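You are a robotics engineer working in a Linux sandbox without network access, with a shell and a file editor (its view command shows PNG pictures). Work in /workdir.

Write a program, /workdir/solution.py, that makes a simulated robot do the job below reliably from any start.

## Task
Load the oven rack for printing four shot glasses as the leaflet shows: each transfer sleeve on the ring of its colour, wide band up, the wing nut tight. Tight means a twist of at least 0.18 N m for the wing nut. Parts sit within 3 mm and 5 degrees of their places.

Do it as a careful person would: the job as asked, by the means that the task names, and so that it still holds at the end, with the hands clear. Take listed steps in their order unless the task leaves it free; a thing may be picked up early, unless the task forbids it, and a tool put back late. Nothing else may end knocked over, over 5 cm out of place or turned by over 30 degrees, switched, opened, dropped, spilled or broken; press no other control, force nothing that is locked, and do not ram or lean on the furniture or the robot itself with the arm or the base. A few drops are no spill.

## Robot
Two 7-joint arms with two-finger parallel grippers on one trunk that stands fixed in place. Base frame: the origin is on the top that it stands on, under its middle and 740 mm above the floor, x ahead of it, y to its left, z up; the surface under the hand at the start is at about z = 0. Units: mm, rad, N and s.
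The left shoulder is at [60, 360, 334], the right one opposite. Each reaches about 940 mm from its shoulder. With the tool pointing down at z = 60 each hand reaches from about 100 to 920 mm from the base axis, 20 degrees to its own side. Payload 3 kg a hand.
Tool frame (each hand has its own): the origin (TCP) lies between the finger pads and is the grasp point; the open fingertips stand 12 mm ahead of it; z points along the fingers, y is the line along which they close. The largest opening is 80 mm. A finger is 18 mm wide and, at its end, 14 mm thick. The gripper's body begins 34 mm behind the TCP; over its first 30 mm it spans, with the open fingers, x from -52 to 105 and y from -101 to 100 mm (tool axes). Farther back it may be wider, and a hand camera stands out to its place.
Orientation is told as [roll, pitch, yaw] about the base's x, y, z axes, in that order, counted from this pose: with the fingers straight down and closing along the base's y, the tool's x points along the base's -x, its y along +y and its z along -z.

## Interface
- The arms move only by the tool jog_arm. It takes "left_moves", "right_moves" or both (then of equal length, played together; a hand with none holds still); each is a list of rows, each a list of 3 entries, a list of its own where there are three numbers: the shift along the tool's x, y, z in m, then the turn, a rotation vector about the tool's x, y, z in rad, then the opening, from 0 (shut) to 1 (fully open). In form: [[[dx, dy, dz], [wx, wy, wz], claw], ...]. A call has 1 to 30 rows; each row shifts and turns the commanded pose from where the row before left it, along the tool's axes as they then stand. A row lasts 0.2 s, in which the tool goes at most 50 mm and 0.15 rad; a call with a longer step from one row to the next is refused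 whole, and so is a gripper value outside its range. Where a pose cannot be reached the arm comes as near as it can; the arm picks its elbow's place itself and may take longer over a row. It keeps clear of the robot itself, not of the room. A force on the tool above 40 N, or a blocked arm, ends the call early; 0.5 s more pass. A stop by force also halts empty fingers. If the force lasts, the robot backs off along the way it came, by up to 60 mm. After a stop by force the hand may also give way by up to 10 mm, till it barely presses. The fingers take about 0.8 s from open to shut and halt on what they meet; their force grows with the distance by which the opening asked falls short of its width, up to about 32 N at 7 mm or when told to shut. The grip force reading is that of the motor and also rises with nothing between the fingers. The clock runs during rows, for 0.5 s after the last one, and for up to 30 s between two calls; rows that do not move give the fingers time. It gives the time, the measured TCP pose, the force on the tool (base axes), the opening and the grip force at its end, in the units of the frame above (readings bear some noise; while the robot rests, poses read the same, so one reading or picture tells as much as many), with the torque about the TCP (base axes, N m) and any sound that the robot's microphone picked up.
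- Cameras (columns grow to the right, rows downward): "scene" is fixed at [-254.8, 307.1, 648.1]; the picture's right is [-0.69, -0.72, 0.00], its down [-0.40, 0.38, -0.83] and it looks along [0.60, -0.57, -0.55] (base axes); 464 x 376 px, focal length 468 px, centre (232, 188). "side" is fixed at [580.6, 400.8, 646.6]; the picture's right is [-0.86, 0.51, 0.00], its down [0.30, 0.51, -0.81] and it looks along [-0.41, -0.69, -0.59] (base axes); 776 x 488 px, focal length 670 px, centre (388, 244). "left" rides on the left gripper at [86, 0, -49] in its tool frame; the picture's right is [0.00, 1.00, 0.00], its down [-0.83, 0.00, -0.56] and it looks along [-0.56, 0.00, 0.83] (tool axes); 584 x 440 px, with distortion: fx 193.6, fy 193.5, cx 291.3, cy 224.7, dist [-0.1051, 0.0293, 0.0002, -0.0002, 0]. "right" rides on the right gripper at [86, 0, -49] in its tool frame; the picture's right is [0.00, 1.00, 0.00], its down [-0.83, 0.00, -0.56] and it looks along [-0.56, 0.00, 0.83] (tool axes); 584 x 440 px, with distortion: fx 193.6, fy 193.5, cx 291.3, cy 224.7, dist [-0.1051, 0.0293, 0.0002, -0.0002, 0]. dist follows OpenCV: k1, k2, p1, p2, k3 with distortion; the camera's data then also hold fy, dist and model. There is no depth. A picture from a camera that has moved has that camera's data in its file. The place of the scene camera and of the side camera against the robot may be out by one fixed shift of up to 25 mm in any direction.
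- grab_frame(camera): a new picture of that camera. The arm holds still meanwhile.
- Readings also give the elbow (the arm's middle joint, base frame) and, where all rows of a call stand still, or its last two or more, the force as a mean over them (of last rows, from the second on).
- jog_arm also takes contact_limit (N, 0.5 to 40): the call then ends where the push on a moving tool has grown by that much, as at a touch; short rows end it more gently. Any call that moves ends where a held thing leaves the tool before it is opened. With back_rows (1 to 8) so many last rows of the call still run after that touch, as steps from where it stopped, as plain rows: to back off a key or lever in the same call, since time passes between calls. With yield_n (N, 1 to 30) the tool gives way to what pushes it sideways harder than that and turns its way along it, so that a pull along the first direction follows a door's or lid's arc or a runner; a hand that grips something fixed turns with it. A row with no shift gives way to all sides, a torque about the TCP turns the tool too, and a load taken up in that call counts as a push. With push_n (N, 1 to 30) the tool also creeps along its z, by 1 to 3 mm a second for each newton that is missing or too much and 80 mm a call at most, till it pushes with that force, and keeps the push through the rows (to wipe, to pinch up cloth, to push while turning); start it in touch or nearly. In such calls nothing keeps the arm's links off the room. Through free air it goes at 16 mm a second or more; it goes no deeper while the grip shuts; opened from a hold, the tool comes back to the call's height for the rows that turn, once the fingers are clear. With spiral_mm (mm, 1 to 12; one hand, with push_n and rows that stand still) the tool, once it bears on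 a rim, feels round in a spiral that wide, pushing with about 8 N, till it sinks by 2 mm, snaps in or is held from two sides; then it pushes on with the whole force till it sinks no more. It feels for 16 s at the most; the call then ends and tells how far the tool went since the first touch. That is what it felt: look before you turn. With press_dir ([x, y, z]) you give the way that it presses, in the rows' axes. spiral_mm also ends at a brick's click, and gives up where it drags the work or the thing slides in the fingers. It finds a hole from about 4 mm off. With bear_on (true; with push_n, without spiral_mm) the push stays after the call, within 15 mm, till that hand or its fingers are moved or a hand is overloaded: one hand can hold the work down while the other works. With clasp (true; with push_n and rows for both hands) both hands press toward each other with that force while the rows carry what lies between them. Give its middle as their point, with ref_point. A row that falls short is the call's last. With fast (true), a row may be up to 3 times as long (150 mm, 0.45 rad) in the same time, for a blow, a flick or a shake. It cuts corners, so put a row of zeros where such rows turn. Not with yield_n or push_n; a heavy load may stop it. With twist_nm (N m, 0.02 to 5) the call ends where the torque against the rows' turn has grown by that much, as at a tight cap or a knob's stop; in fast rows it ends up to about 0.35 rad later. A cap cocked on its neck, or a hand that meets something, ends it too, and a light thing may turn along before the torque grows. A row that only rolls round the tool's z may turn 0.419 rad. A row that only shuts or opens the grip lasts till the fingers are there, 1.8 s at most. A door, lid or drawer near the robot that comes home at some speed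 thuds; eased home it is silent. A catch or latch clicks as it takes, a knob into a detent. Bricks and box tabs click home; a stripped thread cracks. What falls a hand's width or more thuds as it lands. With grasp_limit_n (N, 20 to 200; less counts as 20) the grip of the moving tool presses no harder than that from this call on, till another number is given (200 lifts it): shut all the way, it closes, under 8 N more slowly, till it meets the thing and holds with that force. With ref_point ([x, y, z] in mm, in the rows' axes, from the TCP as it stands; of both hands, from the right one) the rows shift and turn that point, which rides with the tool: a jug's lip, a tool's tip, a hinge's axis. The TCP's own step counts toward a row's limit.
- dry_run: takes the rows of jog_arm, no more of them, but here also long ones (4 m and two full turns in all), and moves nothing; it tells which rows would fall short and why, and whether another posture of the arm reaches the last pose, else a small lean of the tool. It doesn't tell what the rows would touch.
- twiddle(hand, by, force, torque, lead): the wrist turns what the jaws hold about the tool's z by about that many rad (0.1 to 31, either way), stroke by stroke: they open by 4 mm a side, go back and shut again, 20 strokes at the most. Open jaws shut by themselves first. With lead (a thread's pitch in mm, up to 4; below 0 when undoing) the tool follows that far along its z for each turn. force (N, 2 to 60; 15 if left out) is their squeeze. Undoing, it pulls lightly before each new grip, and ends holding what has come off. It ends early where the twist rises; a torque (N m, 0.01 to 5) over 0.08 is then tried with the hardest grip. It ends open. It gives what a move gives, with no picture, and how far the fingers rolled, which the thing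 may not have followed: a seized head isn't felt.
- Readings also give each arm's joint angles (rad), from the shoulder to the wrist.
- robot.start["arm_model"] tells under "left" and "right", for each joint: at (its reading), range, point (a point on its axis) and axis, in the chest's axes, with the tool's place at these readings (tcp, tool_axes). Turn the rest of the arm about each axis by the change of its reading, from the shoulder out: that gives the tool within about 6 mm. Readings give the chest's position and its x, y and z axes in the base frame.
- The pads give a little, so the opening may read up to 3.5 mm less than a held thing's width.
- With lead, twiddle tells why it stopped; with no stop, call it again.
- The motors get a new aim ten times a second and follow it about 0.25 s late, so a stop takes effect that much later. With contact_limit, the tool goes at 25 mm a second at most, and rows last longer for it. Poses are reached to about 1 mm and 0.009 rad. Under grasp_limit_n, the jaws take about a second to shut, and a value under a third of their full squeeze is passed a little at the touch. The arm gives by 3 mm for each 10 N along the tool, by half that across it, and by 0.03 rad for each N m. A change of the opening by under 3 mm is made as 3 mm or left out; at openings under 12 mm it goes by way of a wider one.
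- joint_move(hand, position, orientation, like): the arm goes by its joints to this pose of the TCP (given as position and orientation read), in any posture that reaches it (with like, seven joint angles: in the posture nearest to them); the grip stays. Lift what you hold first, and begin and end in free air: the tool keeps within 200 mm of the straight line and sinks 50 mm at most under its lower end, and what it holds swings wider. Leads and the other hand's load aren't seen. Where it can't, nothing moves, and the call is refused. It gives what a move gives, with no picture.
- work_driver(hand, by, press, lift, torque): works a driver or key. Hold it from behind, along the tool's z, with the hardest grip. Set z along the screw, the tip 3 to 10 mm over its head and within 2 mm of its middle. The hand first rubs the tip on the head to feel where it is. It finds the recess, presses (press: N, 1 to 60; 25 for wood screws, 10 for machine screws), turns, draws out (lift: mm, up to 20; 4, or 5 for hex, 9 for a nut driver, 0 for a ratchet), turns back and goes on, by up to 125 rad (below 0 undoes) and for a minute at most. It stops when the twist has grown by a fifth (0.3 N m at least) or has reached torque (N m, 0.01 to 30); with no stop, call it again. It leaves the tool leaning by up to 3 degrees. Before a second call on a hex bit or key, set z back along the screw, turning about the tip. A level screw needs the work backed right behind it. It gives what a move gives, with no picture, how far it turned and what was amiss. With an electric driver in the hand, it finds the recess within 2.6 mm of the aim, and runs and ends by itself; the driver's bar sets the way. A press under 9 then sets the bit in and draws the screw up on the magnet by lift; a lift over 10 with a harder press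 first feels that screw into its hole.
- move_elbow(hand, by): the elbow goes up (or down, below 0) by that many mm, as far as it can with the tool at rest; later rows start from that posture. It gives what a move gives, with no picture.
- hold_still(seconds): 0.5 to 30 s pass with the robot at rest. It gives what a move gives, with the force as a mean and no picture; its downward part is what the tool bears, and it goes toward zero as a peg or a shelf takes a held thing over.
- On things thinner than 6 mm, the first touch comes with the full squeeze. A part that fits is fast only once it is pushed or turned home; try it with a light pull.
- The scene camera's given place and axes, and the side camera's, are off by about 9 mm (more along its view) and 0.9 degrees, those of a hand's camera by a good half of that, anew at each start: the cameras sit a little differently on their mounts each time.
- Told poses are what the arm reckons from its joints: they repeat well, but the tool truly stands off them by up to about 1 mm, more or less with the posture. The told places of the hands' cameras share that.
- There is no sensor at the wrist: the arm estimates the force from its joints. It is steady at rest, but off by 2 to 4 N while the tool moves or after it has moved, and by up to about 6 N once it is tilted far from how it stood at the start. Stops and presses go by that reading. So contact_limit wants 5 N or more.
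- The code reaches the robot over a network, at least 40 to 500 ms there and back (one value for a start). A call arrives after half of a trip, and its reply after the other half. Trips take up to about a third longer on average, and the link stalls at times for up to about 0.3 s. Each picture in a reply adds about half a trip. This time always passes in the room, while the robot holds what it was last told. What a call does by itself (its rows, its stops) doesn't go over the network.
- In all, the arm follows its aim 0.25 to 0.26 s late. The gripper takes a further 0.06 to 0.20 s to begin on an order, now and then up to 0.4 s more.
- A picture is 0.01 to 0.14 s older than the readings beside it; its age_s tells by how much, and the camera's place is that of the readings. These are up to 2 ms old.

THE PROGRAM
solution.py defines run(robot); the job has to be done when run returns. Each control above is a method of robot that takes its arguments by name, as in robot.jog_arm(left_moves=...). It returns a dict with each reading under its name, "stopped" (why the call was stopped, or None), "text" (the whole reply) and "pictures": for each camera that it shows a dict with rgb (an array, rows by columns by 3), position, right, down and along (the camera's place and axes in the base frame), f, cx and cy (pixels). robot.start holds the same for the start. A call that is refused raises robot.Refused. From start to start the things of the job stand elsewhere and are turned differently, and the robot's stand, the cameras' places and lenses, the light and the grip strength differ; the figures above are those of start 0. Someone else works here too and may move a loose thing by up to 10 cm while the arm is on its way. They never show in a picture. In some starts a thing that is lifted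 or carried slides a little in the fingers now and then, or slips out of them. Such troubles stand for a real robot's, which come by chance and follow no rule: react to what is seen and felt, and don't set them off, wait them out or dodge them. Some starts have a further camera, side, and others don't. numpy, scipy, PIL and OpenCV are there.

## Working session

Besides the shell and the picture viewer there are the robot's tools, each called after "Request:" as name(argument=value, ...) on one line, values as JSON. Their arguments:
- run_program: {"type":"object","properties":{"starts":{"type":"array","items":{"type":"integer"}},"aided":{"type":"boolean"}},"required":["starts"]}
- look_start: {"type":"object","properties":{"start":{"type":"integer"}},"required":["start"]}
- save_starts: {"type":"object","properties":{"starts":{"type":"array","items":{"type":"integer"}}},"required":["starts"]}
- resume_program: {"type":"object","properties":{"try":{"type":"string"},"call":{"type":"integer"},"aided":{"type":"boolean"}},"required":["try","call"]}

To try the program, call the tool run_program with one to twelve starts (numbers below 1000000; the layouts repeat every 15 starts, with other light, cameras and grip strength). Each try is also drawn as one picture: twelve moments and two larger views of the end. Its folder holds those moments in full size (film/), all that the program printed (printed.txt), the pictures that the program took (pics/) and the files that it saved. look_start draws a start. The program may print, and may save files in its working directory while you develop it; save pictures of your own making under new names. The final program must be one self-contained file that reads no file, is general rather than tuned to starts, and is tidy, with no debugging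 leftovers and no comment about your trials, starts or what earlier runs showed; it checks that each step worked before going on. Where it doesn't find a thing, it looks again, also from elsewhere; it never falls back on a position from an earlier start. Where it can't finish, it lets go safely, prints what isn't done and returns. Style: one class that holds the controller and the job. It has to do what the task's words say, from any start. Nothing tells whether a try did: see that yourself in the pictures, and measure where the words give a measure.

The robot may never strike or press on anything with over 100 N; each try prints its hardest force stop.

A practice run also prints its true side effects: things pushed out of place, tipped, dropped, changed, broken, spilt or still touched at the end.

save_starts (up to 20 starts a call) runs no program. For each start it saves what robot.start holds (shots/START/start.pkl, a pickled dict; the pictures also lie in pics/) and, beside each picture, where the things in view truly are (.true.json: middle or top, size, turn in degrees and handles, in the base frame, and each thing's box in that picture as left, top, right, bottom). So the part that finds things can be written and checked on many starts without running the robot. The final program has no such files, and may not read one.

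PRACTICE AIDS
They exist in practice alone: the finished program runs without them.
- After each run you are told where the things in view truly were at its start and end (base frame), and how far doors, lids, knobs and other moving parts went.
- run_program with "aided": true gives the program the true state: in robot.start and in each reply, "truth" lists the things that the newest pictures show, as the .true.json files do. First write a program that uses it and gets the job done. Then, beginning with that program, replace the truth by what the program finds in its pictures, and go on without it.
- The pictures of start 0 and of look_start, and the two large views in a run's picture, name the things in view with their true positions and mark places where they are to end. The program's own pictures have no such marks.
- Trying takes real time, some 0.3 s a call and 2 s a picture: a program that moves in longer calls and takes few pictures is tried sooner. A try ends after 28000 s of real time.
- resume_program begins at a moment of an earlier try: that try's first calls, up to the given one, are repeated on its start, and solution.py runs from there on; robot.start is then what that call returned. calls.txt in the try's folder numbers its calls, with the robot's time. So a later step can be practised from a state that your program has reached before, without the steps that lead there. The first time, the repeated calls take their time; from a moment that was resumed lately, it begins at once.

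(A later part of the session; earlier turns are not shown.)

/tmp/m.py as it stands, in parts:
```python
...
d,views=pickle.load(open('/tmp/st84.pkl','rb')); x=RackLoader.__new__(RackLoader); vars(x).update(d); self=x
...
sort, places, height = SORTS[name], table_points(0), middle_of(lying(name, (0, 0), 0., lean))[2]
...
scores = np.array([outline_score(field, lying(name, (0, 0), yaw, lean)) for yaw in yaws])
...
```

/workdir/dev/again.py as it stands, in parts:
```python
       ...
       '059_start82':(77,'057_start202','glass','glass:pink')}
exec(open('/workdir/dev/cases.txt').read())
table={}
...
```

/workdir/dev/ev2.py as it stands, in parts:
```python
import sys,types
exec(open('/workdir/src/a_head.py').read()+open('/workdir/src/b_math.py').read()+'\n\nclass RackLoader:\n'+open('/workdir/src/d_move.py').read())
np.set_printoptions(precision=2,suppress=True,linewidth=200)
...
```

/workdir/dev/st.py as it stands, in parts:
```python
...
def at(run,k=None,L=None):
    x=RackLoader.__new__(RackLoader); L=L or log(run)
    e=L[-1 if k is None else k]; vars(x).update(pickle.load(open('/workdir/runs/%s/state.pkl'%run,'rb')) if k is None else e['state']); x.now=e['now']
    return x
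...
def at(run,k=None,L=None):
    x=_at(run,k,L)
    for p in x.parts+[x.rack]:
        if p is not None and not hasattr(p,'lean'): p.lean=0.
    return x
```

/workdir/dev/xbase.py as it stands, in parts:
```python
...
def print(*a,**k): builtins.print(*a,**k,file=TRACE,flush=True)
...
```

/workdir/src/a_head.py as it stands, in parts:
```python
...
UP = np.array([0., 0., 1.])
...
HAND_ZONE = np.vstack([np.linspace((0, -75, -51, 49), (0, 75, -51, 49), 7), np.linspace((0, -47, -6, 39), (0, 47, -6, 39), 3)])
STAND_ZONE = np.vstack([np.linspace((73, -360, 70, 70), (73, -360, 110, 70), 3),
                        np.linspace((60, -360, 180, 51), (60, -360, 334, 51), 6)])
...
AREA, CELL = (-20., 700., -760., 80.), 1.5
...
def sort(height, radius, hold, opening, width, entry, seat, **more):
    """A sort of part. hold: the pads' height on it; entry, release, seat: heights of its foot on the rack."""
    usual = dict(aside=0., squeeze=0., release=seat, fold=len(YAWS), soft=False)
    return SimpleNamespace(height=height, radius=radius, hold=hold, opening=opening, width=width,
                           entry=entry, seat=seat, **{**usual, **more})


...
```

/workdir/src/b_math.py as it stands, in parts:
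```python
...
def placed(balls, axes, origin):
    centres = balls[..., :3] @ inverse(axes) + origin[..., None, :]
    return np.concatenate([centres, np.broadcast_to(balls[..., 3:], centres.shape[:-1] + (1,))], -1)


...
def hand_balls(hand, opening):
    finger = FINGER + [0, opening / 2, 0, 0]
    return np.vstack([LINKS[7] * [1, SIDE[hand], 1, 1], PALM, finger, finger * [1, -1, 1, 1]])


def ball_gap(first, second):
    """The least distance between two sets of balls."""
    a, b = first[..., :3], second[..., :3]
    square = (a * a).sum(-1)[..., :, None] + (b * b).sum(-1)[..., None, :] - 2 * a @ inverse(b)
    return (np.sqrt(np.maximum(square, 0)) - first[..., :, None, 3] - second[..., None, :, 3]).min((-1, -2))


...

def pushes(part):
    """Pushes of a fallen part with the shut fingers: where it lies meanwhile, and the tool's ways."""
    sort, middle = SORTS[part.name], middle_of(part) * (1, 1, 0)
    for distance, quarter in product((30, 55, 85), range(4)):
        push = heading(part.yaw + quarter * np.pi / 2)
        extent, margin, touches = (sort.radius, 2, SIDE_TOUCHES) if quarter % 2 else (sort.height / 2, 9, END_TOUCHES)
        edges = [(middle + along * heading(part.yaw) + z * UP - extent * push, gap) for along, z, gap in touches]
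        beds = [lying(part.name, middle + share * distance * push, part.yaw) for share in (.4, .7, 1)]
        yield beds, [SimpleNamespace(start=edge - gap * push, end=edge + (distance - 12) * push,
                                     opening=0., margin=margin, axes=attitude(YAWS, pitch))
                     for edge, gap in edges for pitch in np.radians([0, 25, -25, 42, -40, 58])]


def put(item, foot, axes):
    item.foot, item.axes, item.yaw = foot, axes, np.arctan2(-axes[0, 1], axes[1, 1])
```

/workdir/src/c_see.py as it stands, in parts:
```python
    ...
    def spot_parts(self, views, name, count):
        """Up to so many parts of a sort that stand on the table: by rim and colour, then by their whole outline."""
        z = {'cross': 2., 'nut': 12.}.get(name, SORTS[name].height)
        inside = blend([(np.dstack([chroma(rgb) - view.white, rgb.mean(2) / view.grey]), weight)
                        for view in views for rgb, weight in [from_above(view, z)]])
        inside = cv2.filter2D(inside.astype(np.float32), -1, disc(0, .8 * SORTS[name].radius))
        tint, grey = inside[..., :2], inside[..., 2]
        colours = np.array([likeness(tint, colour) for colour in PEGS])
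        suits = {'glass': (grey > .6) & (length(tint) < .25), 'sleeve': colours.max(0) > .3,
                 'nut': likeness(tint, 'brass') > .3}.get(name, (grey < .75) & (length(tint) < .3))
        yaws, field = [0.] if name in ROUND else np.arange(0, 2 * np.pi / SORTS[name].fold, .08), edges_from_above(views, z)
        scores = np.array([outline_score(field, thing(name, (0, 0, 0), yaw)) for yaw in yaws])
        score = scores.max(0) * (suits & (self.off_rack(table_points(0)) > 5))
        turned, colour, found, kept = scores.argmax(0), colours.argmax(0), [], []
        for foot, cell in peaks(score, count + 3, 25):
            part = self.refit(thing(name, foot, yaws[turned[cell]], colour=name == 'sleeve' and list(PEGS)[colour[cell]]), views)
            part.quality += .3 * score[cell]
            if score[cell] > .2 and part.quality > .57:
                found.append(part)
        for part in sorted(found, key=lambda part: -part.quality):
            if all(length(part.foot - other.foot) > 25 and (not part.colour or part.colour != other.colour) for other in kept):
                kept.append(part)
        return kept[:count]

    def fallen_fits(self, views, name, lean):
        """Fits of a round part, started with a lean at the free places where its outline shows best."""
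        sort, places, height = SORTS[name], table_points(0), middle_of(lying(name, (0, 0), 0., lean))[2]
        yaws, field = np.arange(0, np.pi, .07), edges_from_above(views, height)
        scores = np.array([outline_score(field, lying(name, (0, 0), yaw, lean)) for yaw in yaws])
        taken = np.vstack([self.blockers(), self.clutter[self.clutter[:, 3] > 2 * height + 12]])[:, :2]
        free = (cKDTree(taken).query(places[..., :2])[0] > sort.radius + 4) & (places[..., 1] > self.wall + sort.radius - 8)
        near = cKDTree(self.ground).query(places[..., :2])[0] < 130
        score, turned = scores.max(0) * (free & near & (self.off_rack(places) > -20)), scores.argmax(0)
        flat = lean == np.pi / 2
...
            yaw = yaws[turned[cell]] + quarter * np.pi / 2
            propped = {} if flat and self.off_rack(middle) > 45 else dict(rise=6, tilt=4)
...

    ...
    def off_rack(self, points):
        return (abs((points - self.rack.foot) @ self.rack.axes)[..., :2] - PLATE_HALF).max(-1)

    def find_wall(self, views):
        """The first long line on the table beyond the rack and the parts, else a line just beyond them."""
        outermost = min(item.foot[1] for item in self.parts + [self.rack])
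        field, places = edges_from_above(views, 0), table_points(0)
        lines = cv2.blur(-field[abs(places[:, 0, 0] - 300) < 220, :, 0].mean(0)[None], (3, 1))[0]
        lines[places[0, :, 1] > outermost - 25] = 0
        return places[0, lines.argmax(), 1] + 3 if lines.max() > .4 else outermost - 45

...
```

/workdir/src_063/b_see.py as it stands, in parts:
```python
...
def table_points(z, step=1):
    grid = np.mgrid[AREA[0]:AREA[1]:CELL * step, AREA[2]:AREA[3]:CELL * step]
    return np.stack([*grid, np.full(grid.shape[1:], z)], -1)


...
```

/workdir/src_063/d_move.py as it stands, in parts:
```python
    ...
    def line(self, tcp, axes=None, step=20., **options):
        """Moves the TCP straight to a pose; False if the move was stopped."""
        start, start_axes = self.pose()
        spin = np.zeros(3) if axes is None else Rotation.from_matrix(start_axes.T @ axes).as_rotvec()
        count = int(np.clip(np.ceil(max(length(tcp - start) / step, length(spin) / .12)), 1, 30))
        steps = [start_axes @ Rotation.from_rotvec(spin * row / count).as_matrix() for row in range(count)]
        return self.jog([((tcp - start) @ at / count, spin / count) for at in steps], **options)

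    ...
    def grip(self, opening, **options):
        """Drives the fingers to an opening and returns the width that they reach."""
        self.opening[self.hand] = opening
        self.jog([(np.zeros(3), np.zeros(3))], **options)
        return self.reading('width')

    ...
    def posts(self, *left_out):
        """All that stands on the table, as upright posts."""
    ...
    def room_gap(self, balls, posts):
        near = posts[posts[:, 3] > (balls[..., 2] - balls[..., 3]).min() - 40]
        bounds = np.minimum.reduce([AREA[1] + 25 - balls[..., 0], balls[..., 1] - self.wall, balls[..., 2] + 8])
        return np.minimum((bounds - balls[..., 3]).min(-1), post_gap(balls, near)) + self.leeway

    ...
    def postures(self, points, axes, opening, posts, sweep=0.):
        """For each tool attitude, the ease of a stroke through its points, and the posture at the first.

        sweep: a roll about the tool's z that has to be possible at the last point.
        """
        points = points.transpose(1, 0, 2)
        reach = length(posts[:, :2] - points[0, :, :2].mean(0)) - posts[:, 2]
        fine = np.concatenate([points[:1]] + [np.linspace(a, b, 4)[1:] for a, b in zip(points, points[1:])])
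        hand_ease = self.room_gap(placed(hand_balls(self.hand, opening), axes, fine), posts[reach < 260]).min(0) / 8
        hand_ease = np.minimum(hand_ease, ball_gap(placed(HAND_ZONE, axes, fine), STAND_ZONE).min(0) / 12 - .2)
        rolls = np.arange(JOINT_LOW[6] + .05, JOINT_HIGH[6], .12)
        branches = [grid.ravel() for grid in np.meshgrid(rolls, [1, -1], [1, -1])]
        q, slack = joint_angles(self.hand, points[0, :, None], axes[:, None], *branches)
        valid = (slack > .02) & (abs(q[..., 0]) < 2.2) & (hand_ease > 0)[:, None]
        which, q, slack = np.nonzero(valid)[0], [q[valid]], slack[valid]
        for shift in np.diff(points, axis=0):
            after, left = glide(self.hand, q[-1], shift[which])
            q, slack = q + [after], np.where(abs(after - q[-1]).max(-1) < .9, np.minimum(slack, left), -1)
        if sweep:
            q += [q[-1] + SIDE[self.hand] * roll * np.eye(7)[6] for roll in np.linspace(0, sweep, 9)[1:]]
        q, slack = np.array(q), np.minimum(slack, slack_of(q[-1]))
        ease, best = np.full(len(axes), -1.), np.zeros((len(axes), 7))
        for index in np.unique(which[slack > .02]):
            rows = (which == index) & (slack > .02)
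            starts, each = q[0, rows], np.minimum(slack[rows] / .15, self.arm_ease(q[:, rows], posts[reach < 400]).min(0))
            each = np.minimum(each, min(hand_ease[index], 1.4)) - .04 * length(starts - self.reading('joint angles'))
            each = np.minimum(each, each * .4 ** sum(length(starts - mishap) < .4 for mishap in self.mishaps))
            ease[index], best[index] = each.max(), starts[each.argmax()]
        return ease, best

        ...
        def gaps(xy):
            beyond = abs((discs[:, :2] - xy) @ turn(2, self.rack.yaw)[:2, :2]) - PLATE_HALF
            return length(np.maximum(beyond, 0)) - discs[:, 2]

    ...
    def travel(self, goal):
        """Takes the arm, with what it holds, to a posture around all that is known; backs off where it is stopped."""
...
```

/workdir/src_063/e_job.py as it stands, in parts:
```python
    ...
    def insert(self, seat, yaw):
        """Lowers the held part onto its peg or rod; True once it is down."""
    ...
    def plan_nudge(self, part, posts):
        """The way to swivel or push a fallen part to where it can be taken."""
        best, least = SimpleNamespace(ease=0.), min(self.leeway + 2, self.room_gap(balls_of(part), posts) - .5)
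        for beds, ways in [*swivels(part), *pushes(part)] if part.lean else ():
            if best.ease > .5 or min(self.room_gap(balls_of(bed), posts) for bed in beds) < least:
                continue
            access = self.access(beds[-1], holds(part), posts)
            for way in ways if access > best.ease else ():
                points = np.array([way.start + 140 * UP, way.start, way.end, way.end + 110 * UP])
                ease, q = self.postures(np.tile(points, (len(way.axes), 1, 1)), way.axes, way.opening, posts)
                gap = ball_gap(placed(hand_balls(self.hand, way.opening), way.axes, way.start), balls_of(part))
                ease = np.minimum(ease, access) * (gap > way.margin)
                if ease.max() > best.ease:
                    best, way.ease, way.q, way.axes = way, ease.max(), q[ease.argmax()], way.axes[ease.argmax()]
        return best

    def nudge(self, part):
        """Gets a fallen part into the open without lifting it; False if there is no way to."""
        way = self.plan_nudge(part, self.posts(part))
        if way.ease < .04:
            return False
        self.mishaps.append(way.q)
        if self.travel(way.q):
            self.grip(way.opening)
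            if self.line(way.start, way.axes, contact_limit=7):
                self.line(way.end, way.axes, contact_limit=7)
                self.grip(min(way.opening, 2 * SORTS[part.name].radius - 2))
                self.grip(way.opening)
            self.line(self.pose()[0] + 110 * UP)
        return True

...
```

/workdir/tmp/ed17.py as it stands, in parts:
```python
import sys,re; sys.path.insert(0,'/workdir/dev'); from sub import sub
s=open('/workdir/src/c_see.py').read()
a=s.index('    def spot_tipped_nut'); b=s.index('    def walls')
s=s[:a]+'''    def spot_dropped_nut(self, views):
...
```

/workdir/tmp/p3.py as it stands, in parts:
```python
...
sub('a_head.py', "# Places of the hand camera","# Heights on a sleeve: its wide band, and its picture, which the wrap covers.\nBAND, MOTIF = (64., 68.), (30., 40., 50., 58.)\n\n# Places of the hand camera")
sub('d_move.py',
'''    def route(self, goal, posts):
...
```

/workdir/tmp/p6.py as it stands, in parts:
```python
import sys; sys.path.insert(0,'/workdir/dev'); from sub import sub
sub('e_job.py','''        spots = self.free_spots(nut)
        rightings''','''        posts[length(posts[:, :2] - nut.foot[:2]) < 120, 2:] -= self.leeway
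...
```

```bash
cd /workdir; python - <<'E'
import sys; sys.path.insert(0,'/workdir/dev'); from sub import sub
sub('d_move.py','''        hand_ease = self.room_gap(placed(hand_balls(self.hand, opening), axes, fine), posts[reach < 260]).min(0) / 8
        hand_ease = np.minimum(hand_ease, ball_gap(placed(HAND_ZONE, axes, fine), STAND_ZONE).min(0) / 12 - .2)
''','''        gaps = self.room_gap(placed(hand_balls(self.hand, opening), axes, fine), posts[reach < 260])
        gaps[0] -= self.leeway  # The first point is reached without feeling for a touch.
        hand_ease = np.minimum(gaps.min(0) / 8, ball_gap(placed(HAND_ZONE, axes, fine), STAND_ZONE).min(0) / 12 - .2)
''')
sub('e_job.py','''                points = np.array([way.start + 140 * UP, way.start, way.end, way.end + 110 * UP])
''','''                hover = way.start + (way.end - way.start) / 3 + 140 * UP
                points = np.array([hover, way.start + 30 * UP, way.start, way.end, way.end + 110 * UP])
''','''        if self.travel(way.q):
            self.grip(way.opening)
            if self.line(way.start, way.axes, contact_limit=7):
''','''        self.grip(way.opening)
        if self.travel(way.q):
            if all(self.line(way.start + height * UP, way.axes, contact_limit=7) for height in (30, 0)):
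''')
E
python - <<'E'
import glob,re,numpy as np
q={}
for f in glob.glob('/workdir/runs/05[457]_*/trace.txt')+glob.glob('/workdir/runs/04[567]_*/trace.txt'):
    n=0
    for l in open(f):
        if '< survey' in l: break
        if '< spot_parts' in l:
            for m in re.finditer(r'<(\w+)[^>]*? q([\d.]+)',l.split(' = ')[1]): q.setdefault(m[1],[]).append(float(m[2]))
for k,v in q.items(): print(k,len(v),np.sort(v)[:12])
E
grep -n "604.79\|< spot_parts.*sleeve" runs/065_start90/trace.txt | grep spot_parts | cut -c1-200 | head -20
```

```text
sleeve 288 [0.69 0.72 0.73 0.75 0.75 0.75 0.75 0.76 0.77 0.77 0.78 0.78]
wrap 288 [0.75 0.76 0.77 0.77 0.77 0.77 0.78 0.79 0.8  0.8  0.8  0.81]
cross 72 [0.58 0.89 0.92 0.93 0.95 0.95 0.97 0.97 0.98 1.   1.02 1.02]
nut 72 [0.61 0.62 0.63 0.65 0.66 0.66 0.67 0.67 0.68 0.69 0.69 0.69]
glass 288 [0.62 0.66 0.67 0.69 0.69 0.72 0.74 0.75 0.75 0.76 0.77 0.78]
65: < spot_parts [10] sleeve 2 = [<sleeve:pink [ 159.05 -494.91    0.  ] y0 q0.95> <sleeve:blue [ 604.71 -406.43    0.  ] y-0 q0.57>]
324:  < spot_parts [11] sleeve 1 = [<sleeve:blue [ 605.03 -405.66    0.  ] y-0 q0.59>]
455:  < spot_parts [11] sleeve 1 = [<sleeve:blue [ 604.97 -405.31    0.  ] y-0 q0.61>]
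586:  < spot_parts [11] sleeve 1 = [<sleeve:blue [ 605.73 -404.6    -0.  ] y0 q0.60>]
717:  < spot_parts [11] sleeve 1 = [<sleeve:blue [ 605.03 -405.81    0.  ] y-0 q0.59>]
848:  < spot_parts [11] sleeve 1 = []
876:  < spot_parts [16] sleeve 1 = []
1248:  < spot_parts [11] sleeve 1 = []
1272:  < spot_parts [16] sleeve 1 = []
1646:  < spot_parts [11] sleeve 1 = []
1670:  < spot_parts [16] sleeve 1 = []
2075:  < spot_parts [11] sleeve 1 = [<sleeve:blue [ 604.15 -407.21    0.  ] y-0 q0.57>]
2203:  < spot_parts [10] sleeve 1 = [<sleeve:blue [ 595.89 -398.18   -0.  ] y-0 q0.65>]
```

```bash
cd /workdir; python - <<'E'
import sys; sys.path.insert(0,'/workdir/dev'); from sub import sub
sub('c_see.py','''            if score[cell] > .2 and part.quality > .57:
''','''            if score[cell] > .2 and part.quality > (.75 if self.outlying(foot) else .57):
''','''        near = cKDTree(self.ground).query(places[..., :2])[0] < 130
        score, turned = scores.max(0) * (free & near & (self.off_rack(places) > -20)), scores.argmax(0)
''','''        score, turned = scores.max(0) * (free & ~self.outlying(places) & (self.off_rack(places) > -20)), scores.argmax(0)
''','''    def find_wall(self, views):
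''','''    def outlying(self, points):
        """Which points lie far from all the places where parts have stood, once there are such."""
        away = cKDTree(self.ground).query(points[..., :2])[0]
        return (away > 130) & np.isfinite(away)

    def find_wall(self, views):
''')
E
python - <<'E'
exec(open('/workdir/dev/st.py').read())
x=at('065_start90'); x.ground=np.zeros((0,2)); print(x.outlying(np.array([1.,2,3])),x.outlying(table_points(0)).any())
E
python dev/again.py
```

```text
False False
1760 lines
059_start84 356 662.0
059_start86 37 72.2
059_start90 370 658.0
059_start82 77 145.6
```

Request:
resume_program(try="059_start90", call=370, aided=true)

```text
start 90: the program crashed; ended at 1673 s after 433 calls; force stops 4, the hardest at 40 N; side effects: none; picture: runs/066_start90/film.png
truly, at the start (base frame, mm): oven rack middle [234.0, -286.0, 59.0], turned -90.0 degrees; white shot glass middle [179.0, -428.0, 40.0], turned -70.0 degrees; sunrise transfer sleeve middle [370.0, -455.0, 37.0], turned -89.0 degrees; silicone wrap middle [223.0, -147.0, 32.0], turned -76.0 degrees; white shot glass middle [292.0, -414.0, 40.0], turned -76.0 degrees; flower transfer sleeve middle [160.0, -494.0, 37.0], turned -84.0 degrees; silicone wrap middle [106.0, -93.0, 32.0], turned -85.0 degrees; white shot glass middle [446.0, -367.0, 40.0], turned -96.0 degrees; mountain transfer sleeve middle [464.0, -524.0, 37.0], turned -86.0 degrees; silicone wrap middle [299.0, -148.0, 32.0], turned -80.0 degrees; white shot glass middle [371.0, -392.0, 40.0], turned -81.0 degrees; wave transfer sleeve middle [302.0, -522.0, 37.0], turned -15.0 degrees; silicone wrap middle [275.0, -54.0, 32.0], turned -96.0 degrees; hold-down cross middle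 [456.0, -108.0, 8.0], turned -102.0 degrees; wing nut middle [369.0, -242.0, 11.0], turned -18.0 degrees; shipping label middle [412.0, 35.0, 75.0], turned -90.0 degrees
truly, at the end (base frame, mm): oven rack middle [255.0, -265.0, 59.0], turned -90.0 degrees; white shot glass middle [298.0, -307.0, 48.0], turned -47.0 degrees; sunrise transfer sleeve middle [212.0, -222.0, 45.0], turned -94.0 degrees; silicone wrap middle [223.0, -147.0, 32.0], turned -76.0 degrees; white shot glass middle [299.0, -221.0, 48.0], turned 110.0 degrees; flower transfer sleeve middle [211.0, -307.0, 45.0], turned -123.0 degrees; silicone wrap middle [106.0, -93.0, 32.0], turned -85.0 degrees; white shot glass middle [211.0, -307.0, 48.0], turned 136.0 degrees; mountain transfer sleeve middle [298.0, -308.0, 45.0], turned -132.0 degrees; silicone wrap middle [299.0, -148.0, 32.0], turned -80.0 degrees; white shot glass middle [212.0, -222.0, 48.0], turned -73.0 degrees; wave transfer sleeve middle [486.0, -558.0, 21.0], turned -107.0 degrees; silicone wrap middle [275.0, -54.0, 32.0], turned -96.0 degrees; hold-down cross middle [456.0, -108.0, 8.0], turned -102.0 degrees; wing nut middle [369.0, -242.0, 11.0], turned -18.0 degrees; shipping label middle [412.0, 35.0, 75.0], turned -90.0 degrees
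Traceback (most recent call last):
  File "solution.py", line 1754, in run
    import base64; vars(x).update(pickle.loads(base64.b64decode(RESUME[0]))); rec.n = RESUME[1]; exec(RESUME[2], dict(globals(), x=x, rec=rec))
                                                                                                 ~~~~^^^^^^^^^^^^^^^^^^^^^^^^^^^^^^^^^^^^^^^^^^
  File "<string>", line 11, in <module>
  File "solution.py", line 1740, in g
    try: r = fn(self, *a, **k)
             ~~^^^^^^^^^^^^^^^
  File "solution.py", line 1655, in load_all
    raise Unfinished(f'a {name} is not to be seen' if self.missing(name) else f'a {name} would not go on the rack')
<run_path>.Unfinished: a sleeve would not go on the rack
```

```bash
cd /workdir; grep -n "STOP\|REFUSED" runs/066_start90/trace.txt | cut -c1-250 | head -14; grep -n "< plan_nudge.*start=" runs/066_start90/trace.txt | cut -c1-250; grep -n "find_wall" runs/066_start90/trace.txt | cut -c1-80 | tr '\n' ';'; n=$(grep -n " < nudge" runs/066_start90/trace.txt | grep True | head -1 | cut -d: -f1); sed -n "$((n-10)),$((n))p" runs/066_start90/trace.txt | cut -c1-250
```

```text
236:      #454 jog_a r t793 [213.4, -308.5, 76.7] [0, 50, -38] F [-0.6, -1.1, 0.2] Tz 0.0 w 41.5 5.4 {'contact_limit': 6} STOP stopped in row 4 (right hand): the force on the tool changed by as much as was asked; the commanded pose now lies on the ro
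1015:      #498 jog_a r t941 [447.9, -574.8, 88.7] [0, -40, -90] F [1.0, 1.7, 0.7] Tz 0.37 w 1.9 0.1 {'contact_limit': 7} STOP stopped in row 6 (right hand): the force on the tool passed its limit at 40 N (the readings are from after the stop); the c
1475:      #542 jog_a r t1064 [448.2, -575.1, 81.1] [0, -40, -90] F [-1.7, 1.7, -0.8] Tz 0.46 w 0.0 0.1 {'contact_limit': 7} STOP stopped in row 6 (right hand): the force on the tool passed its limit at 40 N (the readings are from after the stop); th
3217:      #688 jog_a r t1436 [447.8, -575.2, 91.2] [0, -40, -90] F [0.8, 0.8, -1.1] Tz 0.27 w 0.0 0.4 {'contact_limit': 7} STOP stopped in row 6 (right hand): the force on the tool passed its limit at 40 N (the readings are from after the stop); the
3683:      #734 jog_a r t1558 [448.2, -575.3, 94.5] [0, -40, -90] F [-0.9, -0.3, -0.4] Tz 0.31 w 0.0 0.2 {'contact_limit': 7} STOP stopped in row 5 (right hand): the force on the tool passed its limit at 40 N (the readings are from after the stop); t
922:    < plan_nudge <sleeve:blue [ 450.64 -547.25   20.5 ] y-17 tilt90.0> arr(495, 4) = {start=[ 446.75 -580.07   36.  ] end=[ 463.04 -527.53   36.  ] opening=0.00 margin=2 axes=arr(3, 3) ease=0.17} (7s)
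938:    < plan_nudge <sleeve:blue [ 450.64 -547.25   20.5 ] y-17 tilt90.0> arr(492, 4) = {start=[ 446.75 -580.07   36.  ] end=[ 463.04 -527.53   36.  ] opening=0.00 margin=2 axes=arr(3, 3) ease=0.17} (7s)
954:    < plan_nudge <sleeve:blue [ 450.64 -547.25   20.5 ] y-17 tilt90.0> arr(475, 4) = {start=[ 446.75 -580.07   36.  ] end=[ 463.04 -527.53   36.  ] opening=0.00 margin=2 axes=arr(3, 3) ease=0.17} (7s)
970:    < plan_nudge <sleeve:blue [ 450.64 -547.25   20.5 ] y-17 tilt90.0> arr(471, 4) = {start=[ 446.75 -580.07   36.  ] end=[ 463.04 -527.53   36.  ] opening=0.00 margin=2 axes=arr(3, 3) ease=0.17} (8s)
986:    < plan_nudge <sleeve:blue [ 450.64 -547.25   20.5 ] y-17 tilt90.0> arr(467, 4) = {start=[ 446.75 -580.07   36.  ] end=[ 463.04 -527.53   36.  ] opening=0.00 margin=2 axes=arr(3, 3) ease=0.17} (7s)
1009:   < plan_nudge <sleeve:blue [ 450.64 -547.25   20.5 ] y-17 tilt90.0> arr(495, 4) = {start=[ 446.75 -580.07   36.  ] end=[ 463.04 -527.53   36.  ] opening=0.00 margin=2 axes=arr(3, 3) ease=0.17} (7s)
1380:    < plan_nudge <sleeve:blue [ 450.78 -547.5    20.5 ] y-17 tilt90.0> arr(506, 4) = {start=[ 446.86 -580.31   36.  ] end=[ 472.09 -499.15   36.  ] opening=0.00 margin=2 axes=arr(3, 3) ease=0.13} (6s)
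1396:    < plan_nudge <sleeve:blue [ 450.78 -547.5    20.5 ] y-17 tilt90.0> arr(503, 4) = {start=[ 446.86 -580.31   36.  ] end=[ 472.09 -499.15   36.  ] opening=0.00 margin=2 axes=arr(3, 3) ease=0.13} (7s)
1412:    < plan_nudge <sleeve:blue [ 450.78 -547.5    20.5 ] y-17 tilt90.0> arr(486, 4) = {start=[ 446.86 -580.31   36.  ] end=[ 472.09 -499.15   36.  ] opening=0.00 margin=2 axes=arr(3, 3) ease=0.13} (7s)
1428:    < plan_nudge <sleeve:blue [ 450.78 -547.5    20.5 ] y-17 tilt90.0> arr(482, 4) = {start=[ 446.86 -580.31   36.  ] end=[ 472.09 -499.15   36.  ] opening=0.00 margin=2 axes=arr(3, 3) ease=0.13} (7s)
1444:    < plan_nudge <sleeve:blue [ 450.78 -547.5    20.5 ] y-17 tilt90.0> arr(478, 4) = {start=[ 446.86 -580.31   36.  ] end=[ 472.09 -499.15   36.  ] opening=0.00 margin=2 axes=arr(3, 3) ease=0.13} (7s)
1467:   < plan_nudge <sleeve:blue [ 450.78 -547.5    20.5 ] y-17 tilt90.0> arr(506, 4) = {start=[ 446.86 -580.31   36.  ] end=[ 472.09 -499.15   36.  ] opening=0.00 margin=2 axes=arr(3, 3) ease=0.13} (7s)
3120:    < plan_nudge <sleeve:blue [ 450.34 -547.56   20.5 ] y-17 tilt90.0> arr(515, 4) = {start=[ 446.34 -580.36   36.  ] end=[ 462.79 -527.88   36.  ] opening=0.00 margin=2 axes=arr(3, 3) ease=0.11} (7s)
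3136:    < plan_nudge <sleeve:blue [ 450.34 -547.56   20.5 ] y-17 tilt90.0> arr(512, 4) = {start=[ 446.34 -580.36   36.  ] end=[ 462.79 -527.88   36.  ] opening=0.00 margin=2 axes=arr(3, 3) ease=0.11} (7s)
3152:    < plan_nudge <sleeve:blue [ 450.34 -547.56   20.5 ] y-17 tilt90.0> arr(495, 4) = {start=[ 446.34 -580.36   36.  ] end=[ 462.79 -527.88   36.  ] opening=0.00 margin=2 axes=arr(3, 3) ease=0.11} (7s)
3168:    < plan_nudge <sleeve:blue [ 450.34 -547.56   20.5 ] y-17 tilt90.0> arr(491, 4) = {start=[ 446.34 -580.36   36.  ] end=[ 462.79 -527.88   36.  ] opening=0.00 margin=2 axes=arr(3, 3) ease=0.11} (7s)
3184:    < plan_nudge <sleeve:blue [ 450.34 -547.56   20.5 ] y-17 tilt90.0> arr(487, 4) = {start=[ 446.34 -580.36   36.  ] end=[ 462.79 -527.88   36.  ] opening=0.00 margin=2 axes=arr(3, 3) ease=0.11} (7s)
3207:   < plan_nudge <sleeve:blue [ 450.34 -547.56   20.5 ] y-17 tilt90.0> arr(515, 4) = {start=[ 446.34 -580.36   36.  ] end=[ 462.79 -527.88   36.  ] opening=0.00 margin=2 axes=arr(3, 3) ease=0.11} (7s)
3586:    < plan_nudge <sleeve:blue [ 450.78 -547.65   20.5 ] y-18 tilt90.0> arr(476, 4) = {start=[ 446.72 -580.45   36.  ] end=[ 463.28 -528.     36.  ] opening=0.00 margin=2 axes=arr(3, 3) ease=0.10} (6s)
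3602:    < plan_nudge <sleeve:blue [ 450.78 -547.65   20.5 ] y-18 tilt90.0> arr(473, 4) = {start=[ 446.72 -580.45   36.  ] end=[ 463.28 -528.     36.  ] opening=0.00 margin=2 axes=arr(3, 3) ease=0.10} (7s)
3618:    < plan_nudge <sleeve:blue [ 450.78 -547.65   20.5 ] y-18 tilt90.0> arr(456, 4) = {start=[ 446.72 -580.45   36.  ] end=[ 463.28 -528.     36.  ] opening=0.00 margin=2 axes=arr(3, 3) ease=0.10} (7s)
3634:    < plan_nudge <sleeve:blue [ 450.78 -547.65   20.5 ] y-18 tilt90.0> arr(452, 4) = {start=[ 446.72 -580.45   36.  ] end=[ 463.28 -528.     36.  ] opening=0.00 margin=2 axes=arr(3, 3) ease=0.10} (6s)
3650:    < plan_nudge <sleeve:blue [ 450.78 -547.65   20.5 ] y-18 tilt90.0> arr(448, 4) = {start=[ 446.72 -580.45   36.  ] end=[ 463.28 -528.     36.  ] opening=0.00 margin=2 axes=arr(3, 3) ease=0.10} (7s)
3673:   < plan_nudge <sleeve:blue [ 450.78 -547.65   20.5 ] y-18 tilt90.0> arr(476, 4) = {start=[ 446.72 -580.45   36.  ] end=[ 463.28 -528.     36.  ] opening=0.00 margin=2 axes=arr(3, 3) ease=0.10} (6s)
109: < find_wall [12] = -590.50;661:  < find_wall [16] = -592.00;1121:  < find_wall [16] = -592.00;1581:  < find_wall [16] = -590.50;2002:  < find_wall [15] = -590.50;2431:  < find_wall [15] = -590.50;2861:  < find_wall [16] = -592.00;3325:  < find_wall [16] = -592.00;3789:  < find_wall [15] = -590.50;4215:  < find_wall [15] = -590.50;    < access <sleeve [ 475.81 -466.06   20.5 ] y-17 tilt90.0> [13] arr(495, 4) = 1.66
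    < access <sleeve [ 369.46 -522.08   20.5 ] y-17 tilt90.0> [13] arr(495, 4) = 0.00
   < plan_nudge <sleeve:blue [ 450.64 -547.25   20.5 ] y-17 tilt90.0> arr(495, 4) = {start=[ 446.75 -580.07   36.  ] end=[ 463.04 -527.53   36.  ] opening=0.00 margin=2 axes=arr(3, 3) ease=0.17} (7s)
      #495 jog_a r t933 [347.2, -493.5, 241.5] [0, 34, 12] F [-0.2, 0.3, -0.2] Tz 0.18 w 0.0 23.5   
      JM extra -0.2 cpu 0.0 dq 0.77 off 0.05
      #496 joint r t935 [430.5, -496.2, 208.0] [-23, -3, -38] F [-0.8, 1.0, 0.5] Tz 0.2 w 0.0 24.4 q [-1.5, -0.8, 1.4, 2.6, 0.5, 0.9, 0.0]   
      JM extra -0.2 cpu 0.0 dq 0.71 off 0.04
      #497 joint r t937 [451.8, -562.9, 176.2] [0, -40, -90] F [-0.5, 1.6, -0.5] Tz 0.17 w 0.0 24.0 q [-1.7, -1.1, 1.7, 2.7, 1.0, 0.5, 0.7]   
      #498 jog_a r t941 [447.9, -574.8, 88.7] [0, -40, -90] F [1.0, 1.7, 0.7] Tz 0.37 w 1.9 0.1 {'contact_limit': 7} STOP stopped in row 6 (right hand): the force on the tool passed its limit at 40 N (the readings are from after the stop); the comman
      #499 jog_a r t943 [447.6, -575.1, 198.8] [0, -40, -90] F [-2.3, 1.4, -1.1] Tz 0.43 w 0.0 0.2   
  < nudge <sleeve:blue [ 450.64 -547.25   20.5 ] y-17 tilt90.0> = True (18s)
```

```bash
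cd /workdir; python - <<'E'
import sys; sys.path.insert(0,'/workdir/dev'); from sub import sub
old=open('/workdir/src_063/b_math.py').read(); s=open('/workdir/src/b_math.py').read()
cut=lambda t:(t.index('def pushes(part)'),t.index('def put(item'))
a,b=cut(s); c,d=cut(old); open('/workdir/src/b_math.py','w').write(s[:a]+old[c:d]+s[b:])
E
cp src_063/a_head.py src_063/d_move.py src_063/e_job.py src/
python - <<'E'
import sys; sys.path.insert(0,'/workdir/dev'); from sub import sub
sub('d_move.py','''        bounds = np.minimum.reduce([AREA[1] + 25 - balls[..., 0], balls[..., 1] - self.wall, balls[..., 2] + 8])
''','''        bounds = np.minimum.reduce([AREA[1] + 25 - balls[..., 0], balls[..., 1] - self.wall - self.leeway, balls[..., 2] + 8])
''')
sub('e_job.py','''        if self.travel(way.q):
            self.grip(way.opening)
            if self.line(way.start''','''        self.grip(way.opening)
        if self.travel(way.q):
            if self.line(way.start''')
E
diff -r src_063 src; cat /tmp/f.py; python dev/build.py final; awk 'length>130' solution.py; python -m pyflakes solution.py 2>&1 | head
```

```text
diff -r src_063/b_math.py src/b_math.py
156c156
< def lying(name, middle, yaw, colour=False, lean=np.pi / 2):
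---
> def lying(name, middle, yaw, lean=np.pi / 2):
159c159
<     return thing(name, (*middle[:2], 0) + np.sin(lean) * (sort.radius * UP - sort.height / 2 * heading(yaw)), yaw, lean, colour)
---
>     return thing(name, (*middle[:2], 0) + np.sin(lean) * (sort.radius * UP - sort.height / 2 * heading(yaw)), yaw, lean)
162,164c162,164
< def both_ways(part):
<     """A fallen round part with either end as its top."""
<     for axis in (part.axes[:, 2], -part.axes[:, 2]):
---
> def both_ways(part, colours):
>     """A fallen round part with either end as its top, in each of some colours."""
>     for axis, colour in product((part.axes[:, 2], -part.axes[:, 2]), colours):
166c166
<         yield thing(part.name, foot, np.arctan2(axis[1], axis[0]), np.arccos(axis[2]), part.colour)
---
>         yield thing(part.name, foot, np.arctan2(axis[1], axis[0]), np.arccos(axis[2]), colour)
diff -r src_063/c_see.py src/c_see.py
137c137
<             if score[cell] > .2 and part.quality > .57:
---
>             if score[cell] > .2 and part.quality > (.75 if self.outlying(foot) else .57):
146c146
<         sort, places, height = SORTS[name], table_points(0), middle_of(lying(name, (0, 0), 0., lean=lean))[2]
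---
>         sort, places, height = SORTS[name], table_points(0), middle_of(lying(name, (0, 0), 0., lean))[2]
148c148
<         scores = np.array([outline_score(field, lying(name, (0, 0), yaw, lean=lean)) for yaw in yaws])
---
>         scores = np.array([outline_score(field, lying(name, (0, 0), yaw, lean)) for yaw in yaws])
151,156c151,156
<         near = cKDTree(self.ground).query(places[..., :2])[0] < 130
<         score, turned = scores.max(0) * (free & near & (self.off_rack(places) > -20)), scores.argmax(0)
<         colour, flat = name == 'sleeve' and min(set(PEGS) - {part.colour for part in self.parts}), lean == np.pi / 2
<         for (middle, cell), along, flip in product(peaks(score, 16, 12), (-12, 0, 12), (0,) if flat else (0, np.pi)):
<             yaw, propped = yaws[turned[cell]] + flip, {} if flat and self.off_rack(middle) > 45 else dict(rise=6, tilt=4)
<             yield self.refit(lying(name, middle + along * heading(yaw), yaw, colour, lean), views, SEARCH, **propped)
---
>         score, turned = scores.max(0) * (free & ~self.outlying(places) & (self.off_rack(places) > -20)), scores.argmax(0)
>         flat = lean == np.pi / 2
>         for (middle, cell), along, quarter in product(peaks(score, 16, 12), (-12, 0, 12), range(2 if flat else 4)):
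>             yaw = yaws[turned[cell]] + quarter * np.pi / 2
>             propped = {} if flat and self.off_rack(middle) > 45 else dict(rise=6, tilt=4)
>             yield self.refit(lying(name, middle + along * heading(yaw), yaw, lean), views, SEARCH, **propped)
166c166,167
<         way = max(both_ways(part), key=lambda way: self.topness(way, views) + .15 * way.axes[2, 2])
---
>         colours = sorted(set(PEGS) - {other.colour for other in self.parts}) if name == 'sleeve' else [False]
>         way = max(both_ways(part, colours), key=lambda way: self.topness(way, views) + .15 * way.axes[2, 2])
198c199
<             return np.median([length(tint).mean() - .5 for tint, _ in self.walls(part, views, BAND)] or 0)
---
>             return np.median([likeness(tint, part.colour).mean() for tint, _ in self.walls(part, views, BAND)] or 0)
217a219,223
>     def outlying(self, points):
>         """Which points lie far from all the places where parts have stood, once there are such."""
>         away = cKDTree(self.ground).query(points[..., :2])[0]
>         return (away > 130) & np.isfinite(away)
> 
282c288
<         for name in filter(self.missing, ROUND):
---
>         for name in [name for name in ROUND for _ in range(self.missing(name))]:
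diff -r src_063/d_move.py src/d_move.py
67c67
<         bounds = np.minimum.reduce([AREA[1] + 25 - balls[..., 0], balls[..., 1] - self.wall, balls[..., 2] + 8])
---
>         bounds = np.minimum.reduce([AREA[1] + 25 - balls[..., 0], balls[..., 1] - self.wall - self.leeway, balls[..., 2] + 8])
diff -r src_063/e_job.py src/e_job.py
242a243
>         self.grip(way.opening)
244d244
<             self.grip(way.opening)
exec(open('/workdir/dev/st.py').read())
S=pickle.load(open('/tmp/st197.pkl','rb'))
for state,now in S:
    x=RackLoader.__new__(RackLoader); vars(x).update(state); x.now=now
    part=[p for p in x.parts if p.lean][0]; posts=x.posts(part)
    for x.leeway in (0.,2.,4.):
        t=time.time(); w=x.plan_nudge(part,posts); print(x.leeway,{k:v for k,v in vars(w).items() if k not in('q','axes')},w.ease and np.degrees(Rotation.from_matrix(w.axes@DOWN).as_euler('xyz')),time.time()-t)
        t=time.time(); c=x.plan_clearing(part); print('  clearing',c and (c[0].name,c[0].foot,c[1].foot),time.time()-t,flush=True)
1682 lines
python3.13: No module named pyflakes
```

```bash
cd /workdir; timeout 400 python /tmp/f.py 2>&1 | cut -c1-220 | head -14; python - <<'E'
import ast,re,collections
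s=open('/workdir/solution.py').read(); t=ast.parse(s)
names=[n.name for n in ast.walk(t) if isinstance(n,(ast.FunctionDef,ast.ClassDef))]+[x.id for n in t.body if isinstance(n,ast.Assign) for x in ast.walk(n.targets[0]) if isinstance(x,ast.Name)]
print([n for n in names if len(re.findall(r'\b%s\b'%n,s))<2])
for f in ast.walk(t):
    if isinstance(f,ast.FunctionDef):
        st={x.id for x in ast.walk(f) if isinstance(x,ast.Name) and isinstance(x.ctx,ast.Store)}|{a.arg for a in f.args.args}
        ld={x.id for x in ast.walk(f) if isinstance(x,ast.Name) and isinstance(x.ctx,ast.Load)}
        if st-ld-{'_','self'}: print(f.name,st-ld-{'_','self'})
print(re.findall(r'open\(|pickle|truth|print\(',s))
E
cp solution.py solution_final_a.py; md5sum solution.py
```

```text
0.0 {'start': array([ 413.07, -258.29,   22.  ]), 'end': array([ 434.9 , -323.74,   22.  ]), 'opening': 0.0, 'margin': 9, 'ease': np.float64(0.05905357433117776)} [ 0.  0. 45.] 5.745787143707275
  clearing None 26.67138981819153
2.0 {'start': array([ 413.07, -258.29,   22.  ]), 'end': array([ 434.9 , -323.74,   22.  ]), 'opening': 0.0, 'margin': 9, 'ease': np.float64(0.4655419370043381)} [ 0.  0. 45.] 7.544236183166504
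  clearing None 28.0674569606781
4.0 {'start': array([ 427.62, -301.92,   23.42]), 'end': array([ 427.62, -301.92,   23.42]), 'opening': 79.0, 'margin': 2, 'ease': np.float64(1.17540401560514)} [  0.     0.   130.45] 0.6638767719268799
  clearing None 23.704978227615356
0.0 {'start': array([ 450.68, -384.32,   23.  ]), 'end': array([ 450.68, -384.32,   23.  ]), 'opening': 79.0, 'margin': 2, 'ease': np.float64(0.9677745920719443)} [  0.    34.   126.35] 0.25475025177001953
  clearing None 1.884408950805664
2.0 {'start': array([ 450.68, -384.32,   23.  ]), 'end': array([ 450.68, -384.32,   23.  ]), 'opening': 79.0, 'margin': 2, 'ease': np.float64(1.2177745920719443)} [  0.    34.   126.35] 0.24677419662475586
  clearing None 1.8923237323760986
4.0 {'start': array([ 450.68, -384.32,   23.  ]), 'end': array([ 450.68, -384.32,   23.  ]), 'opening': 79.0, 'margin': 2, 'ease': np.float64(1.2375747503031556)} [  0.    34.   126.35] 0.22637152671813965
  clearing None 0.9808087348937988
['__init__']
['print(', 'print(']
7f9c22e2ee29f253b63d4dbfc38ad5cf  solution.py
```

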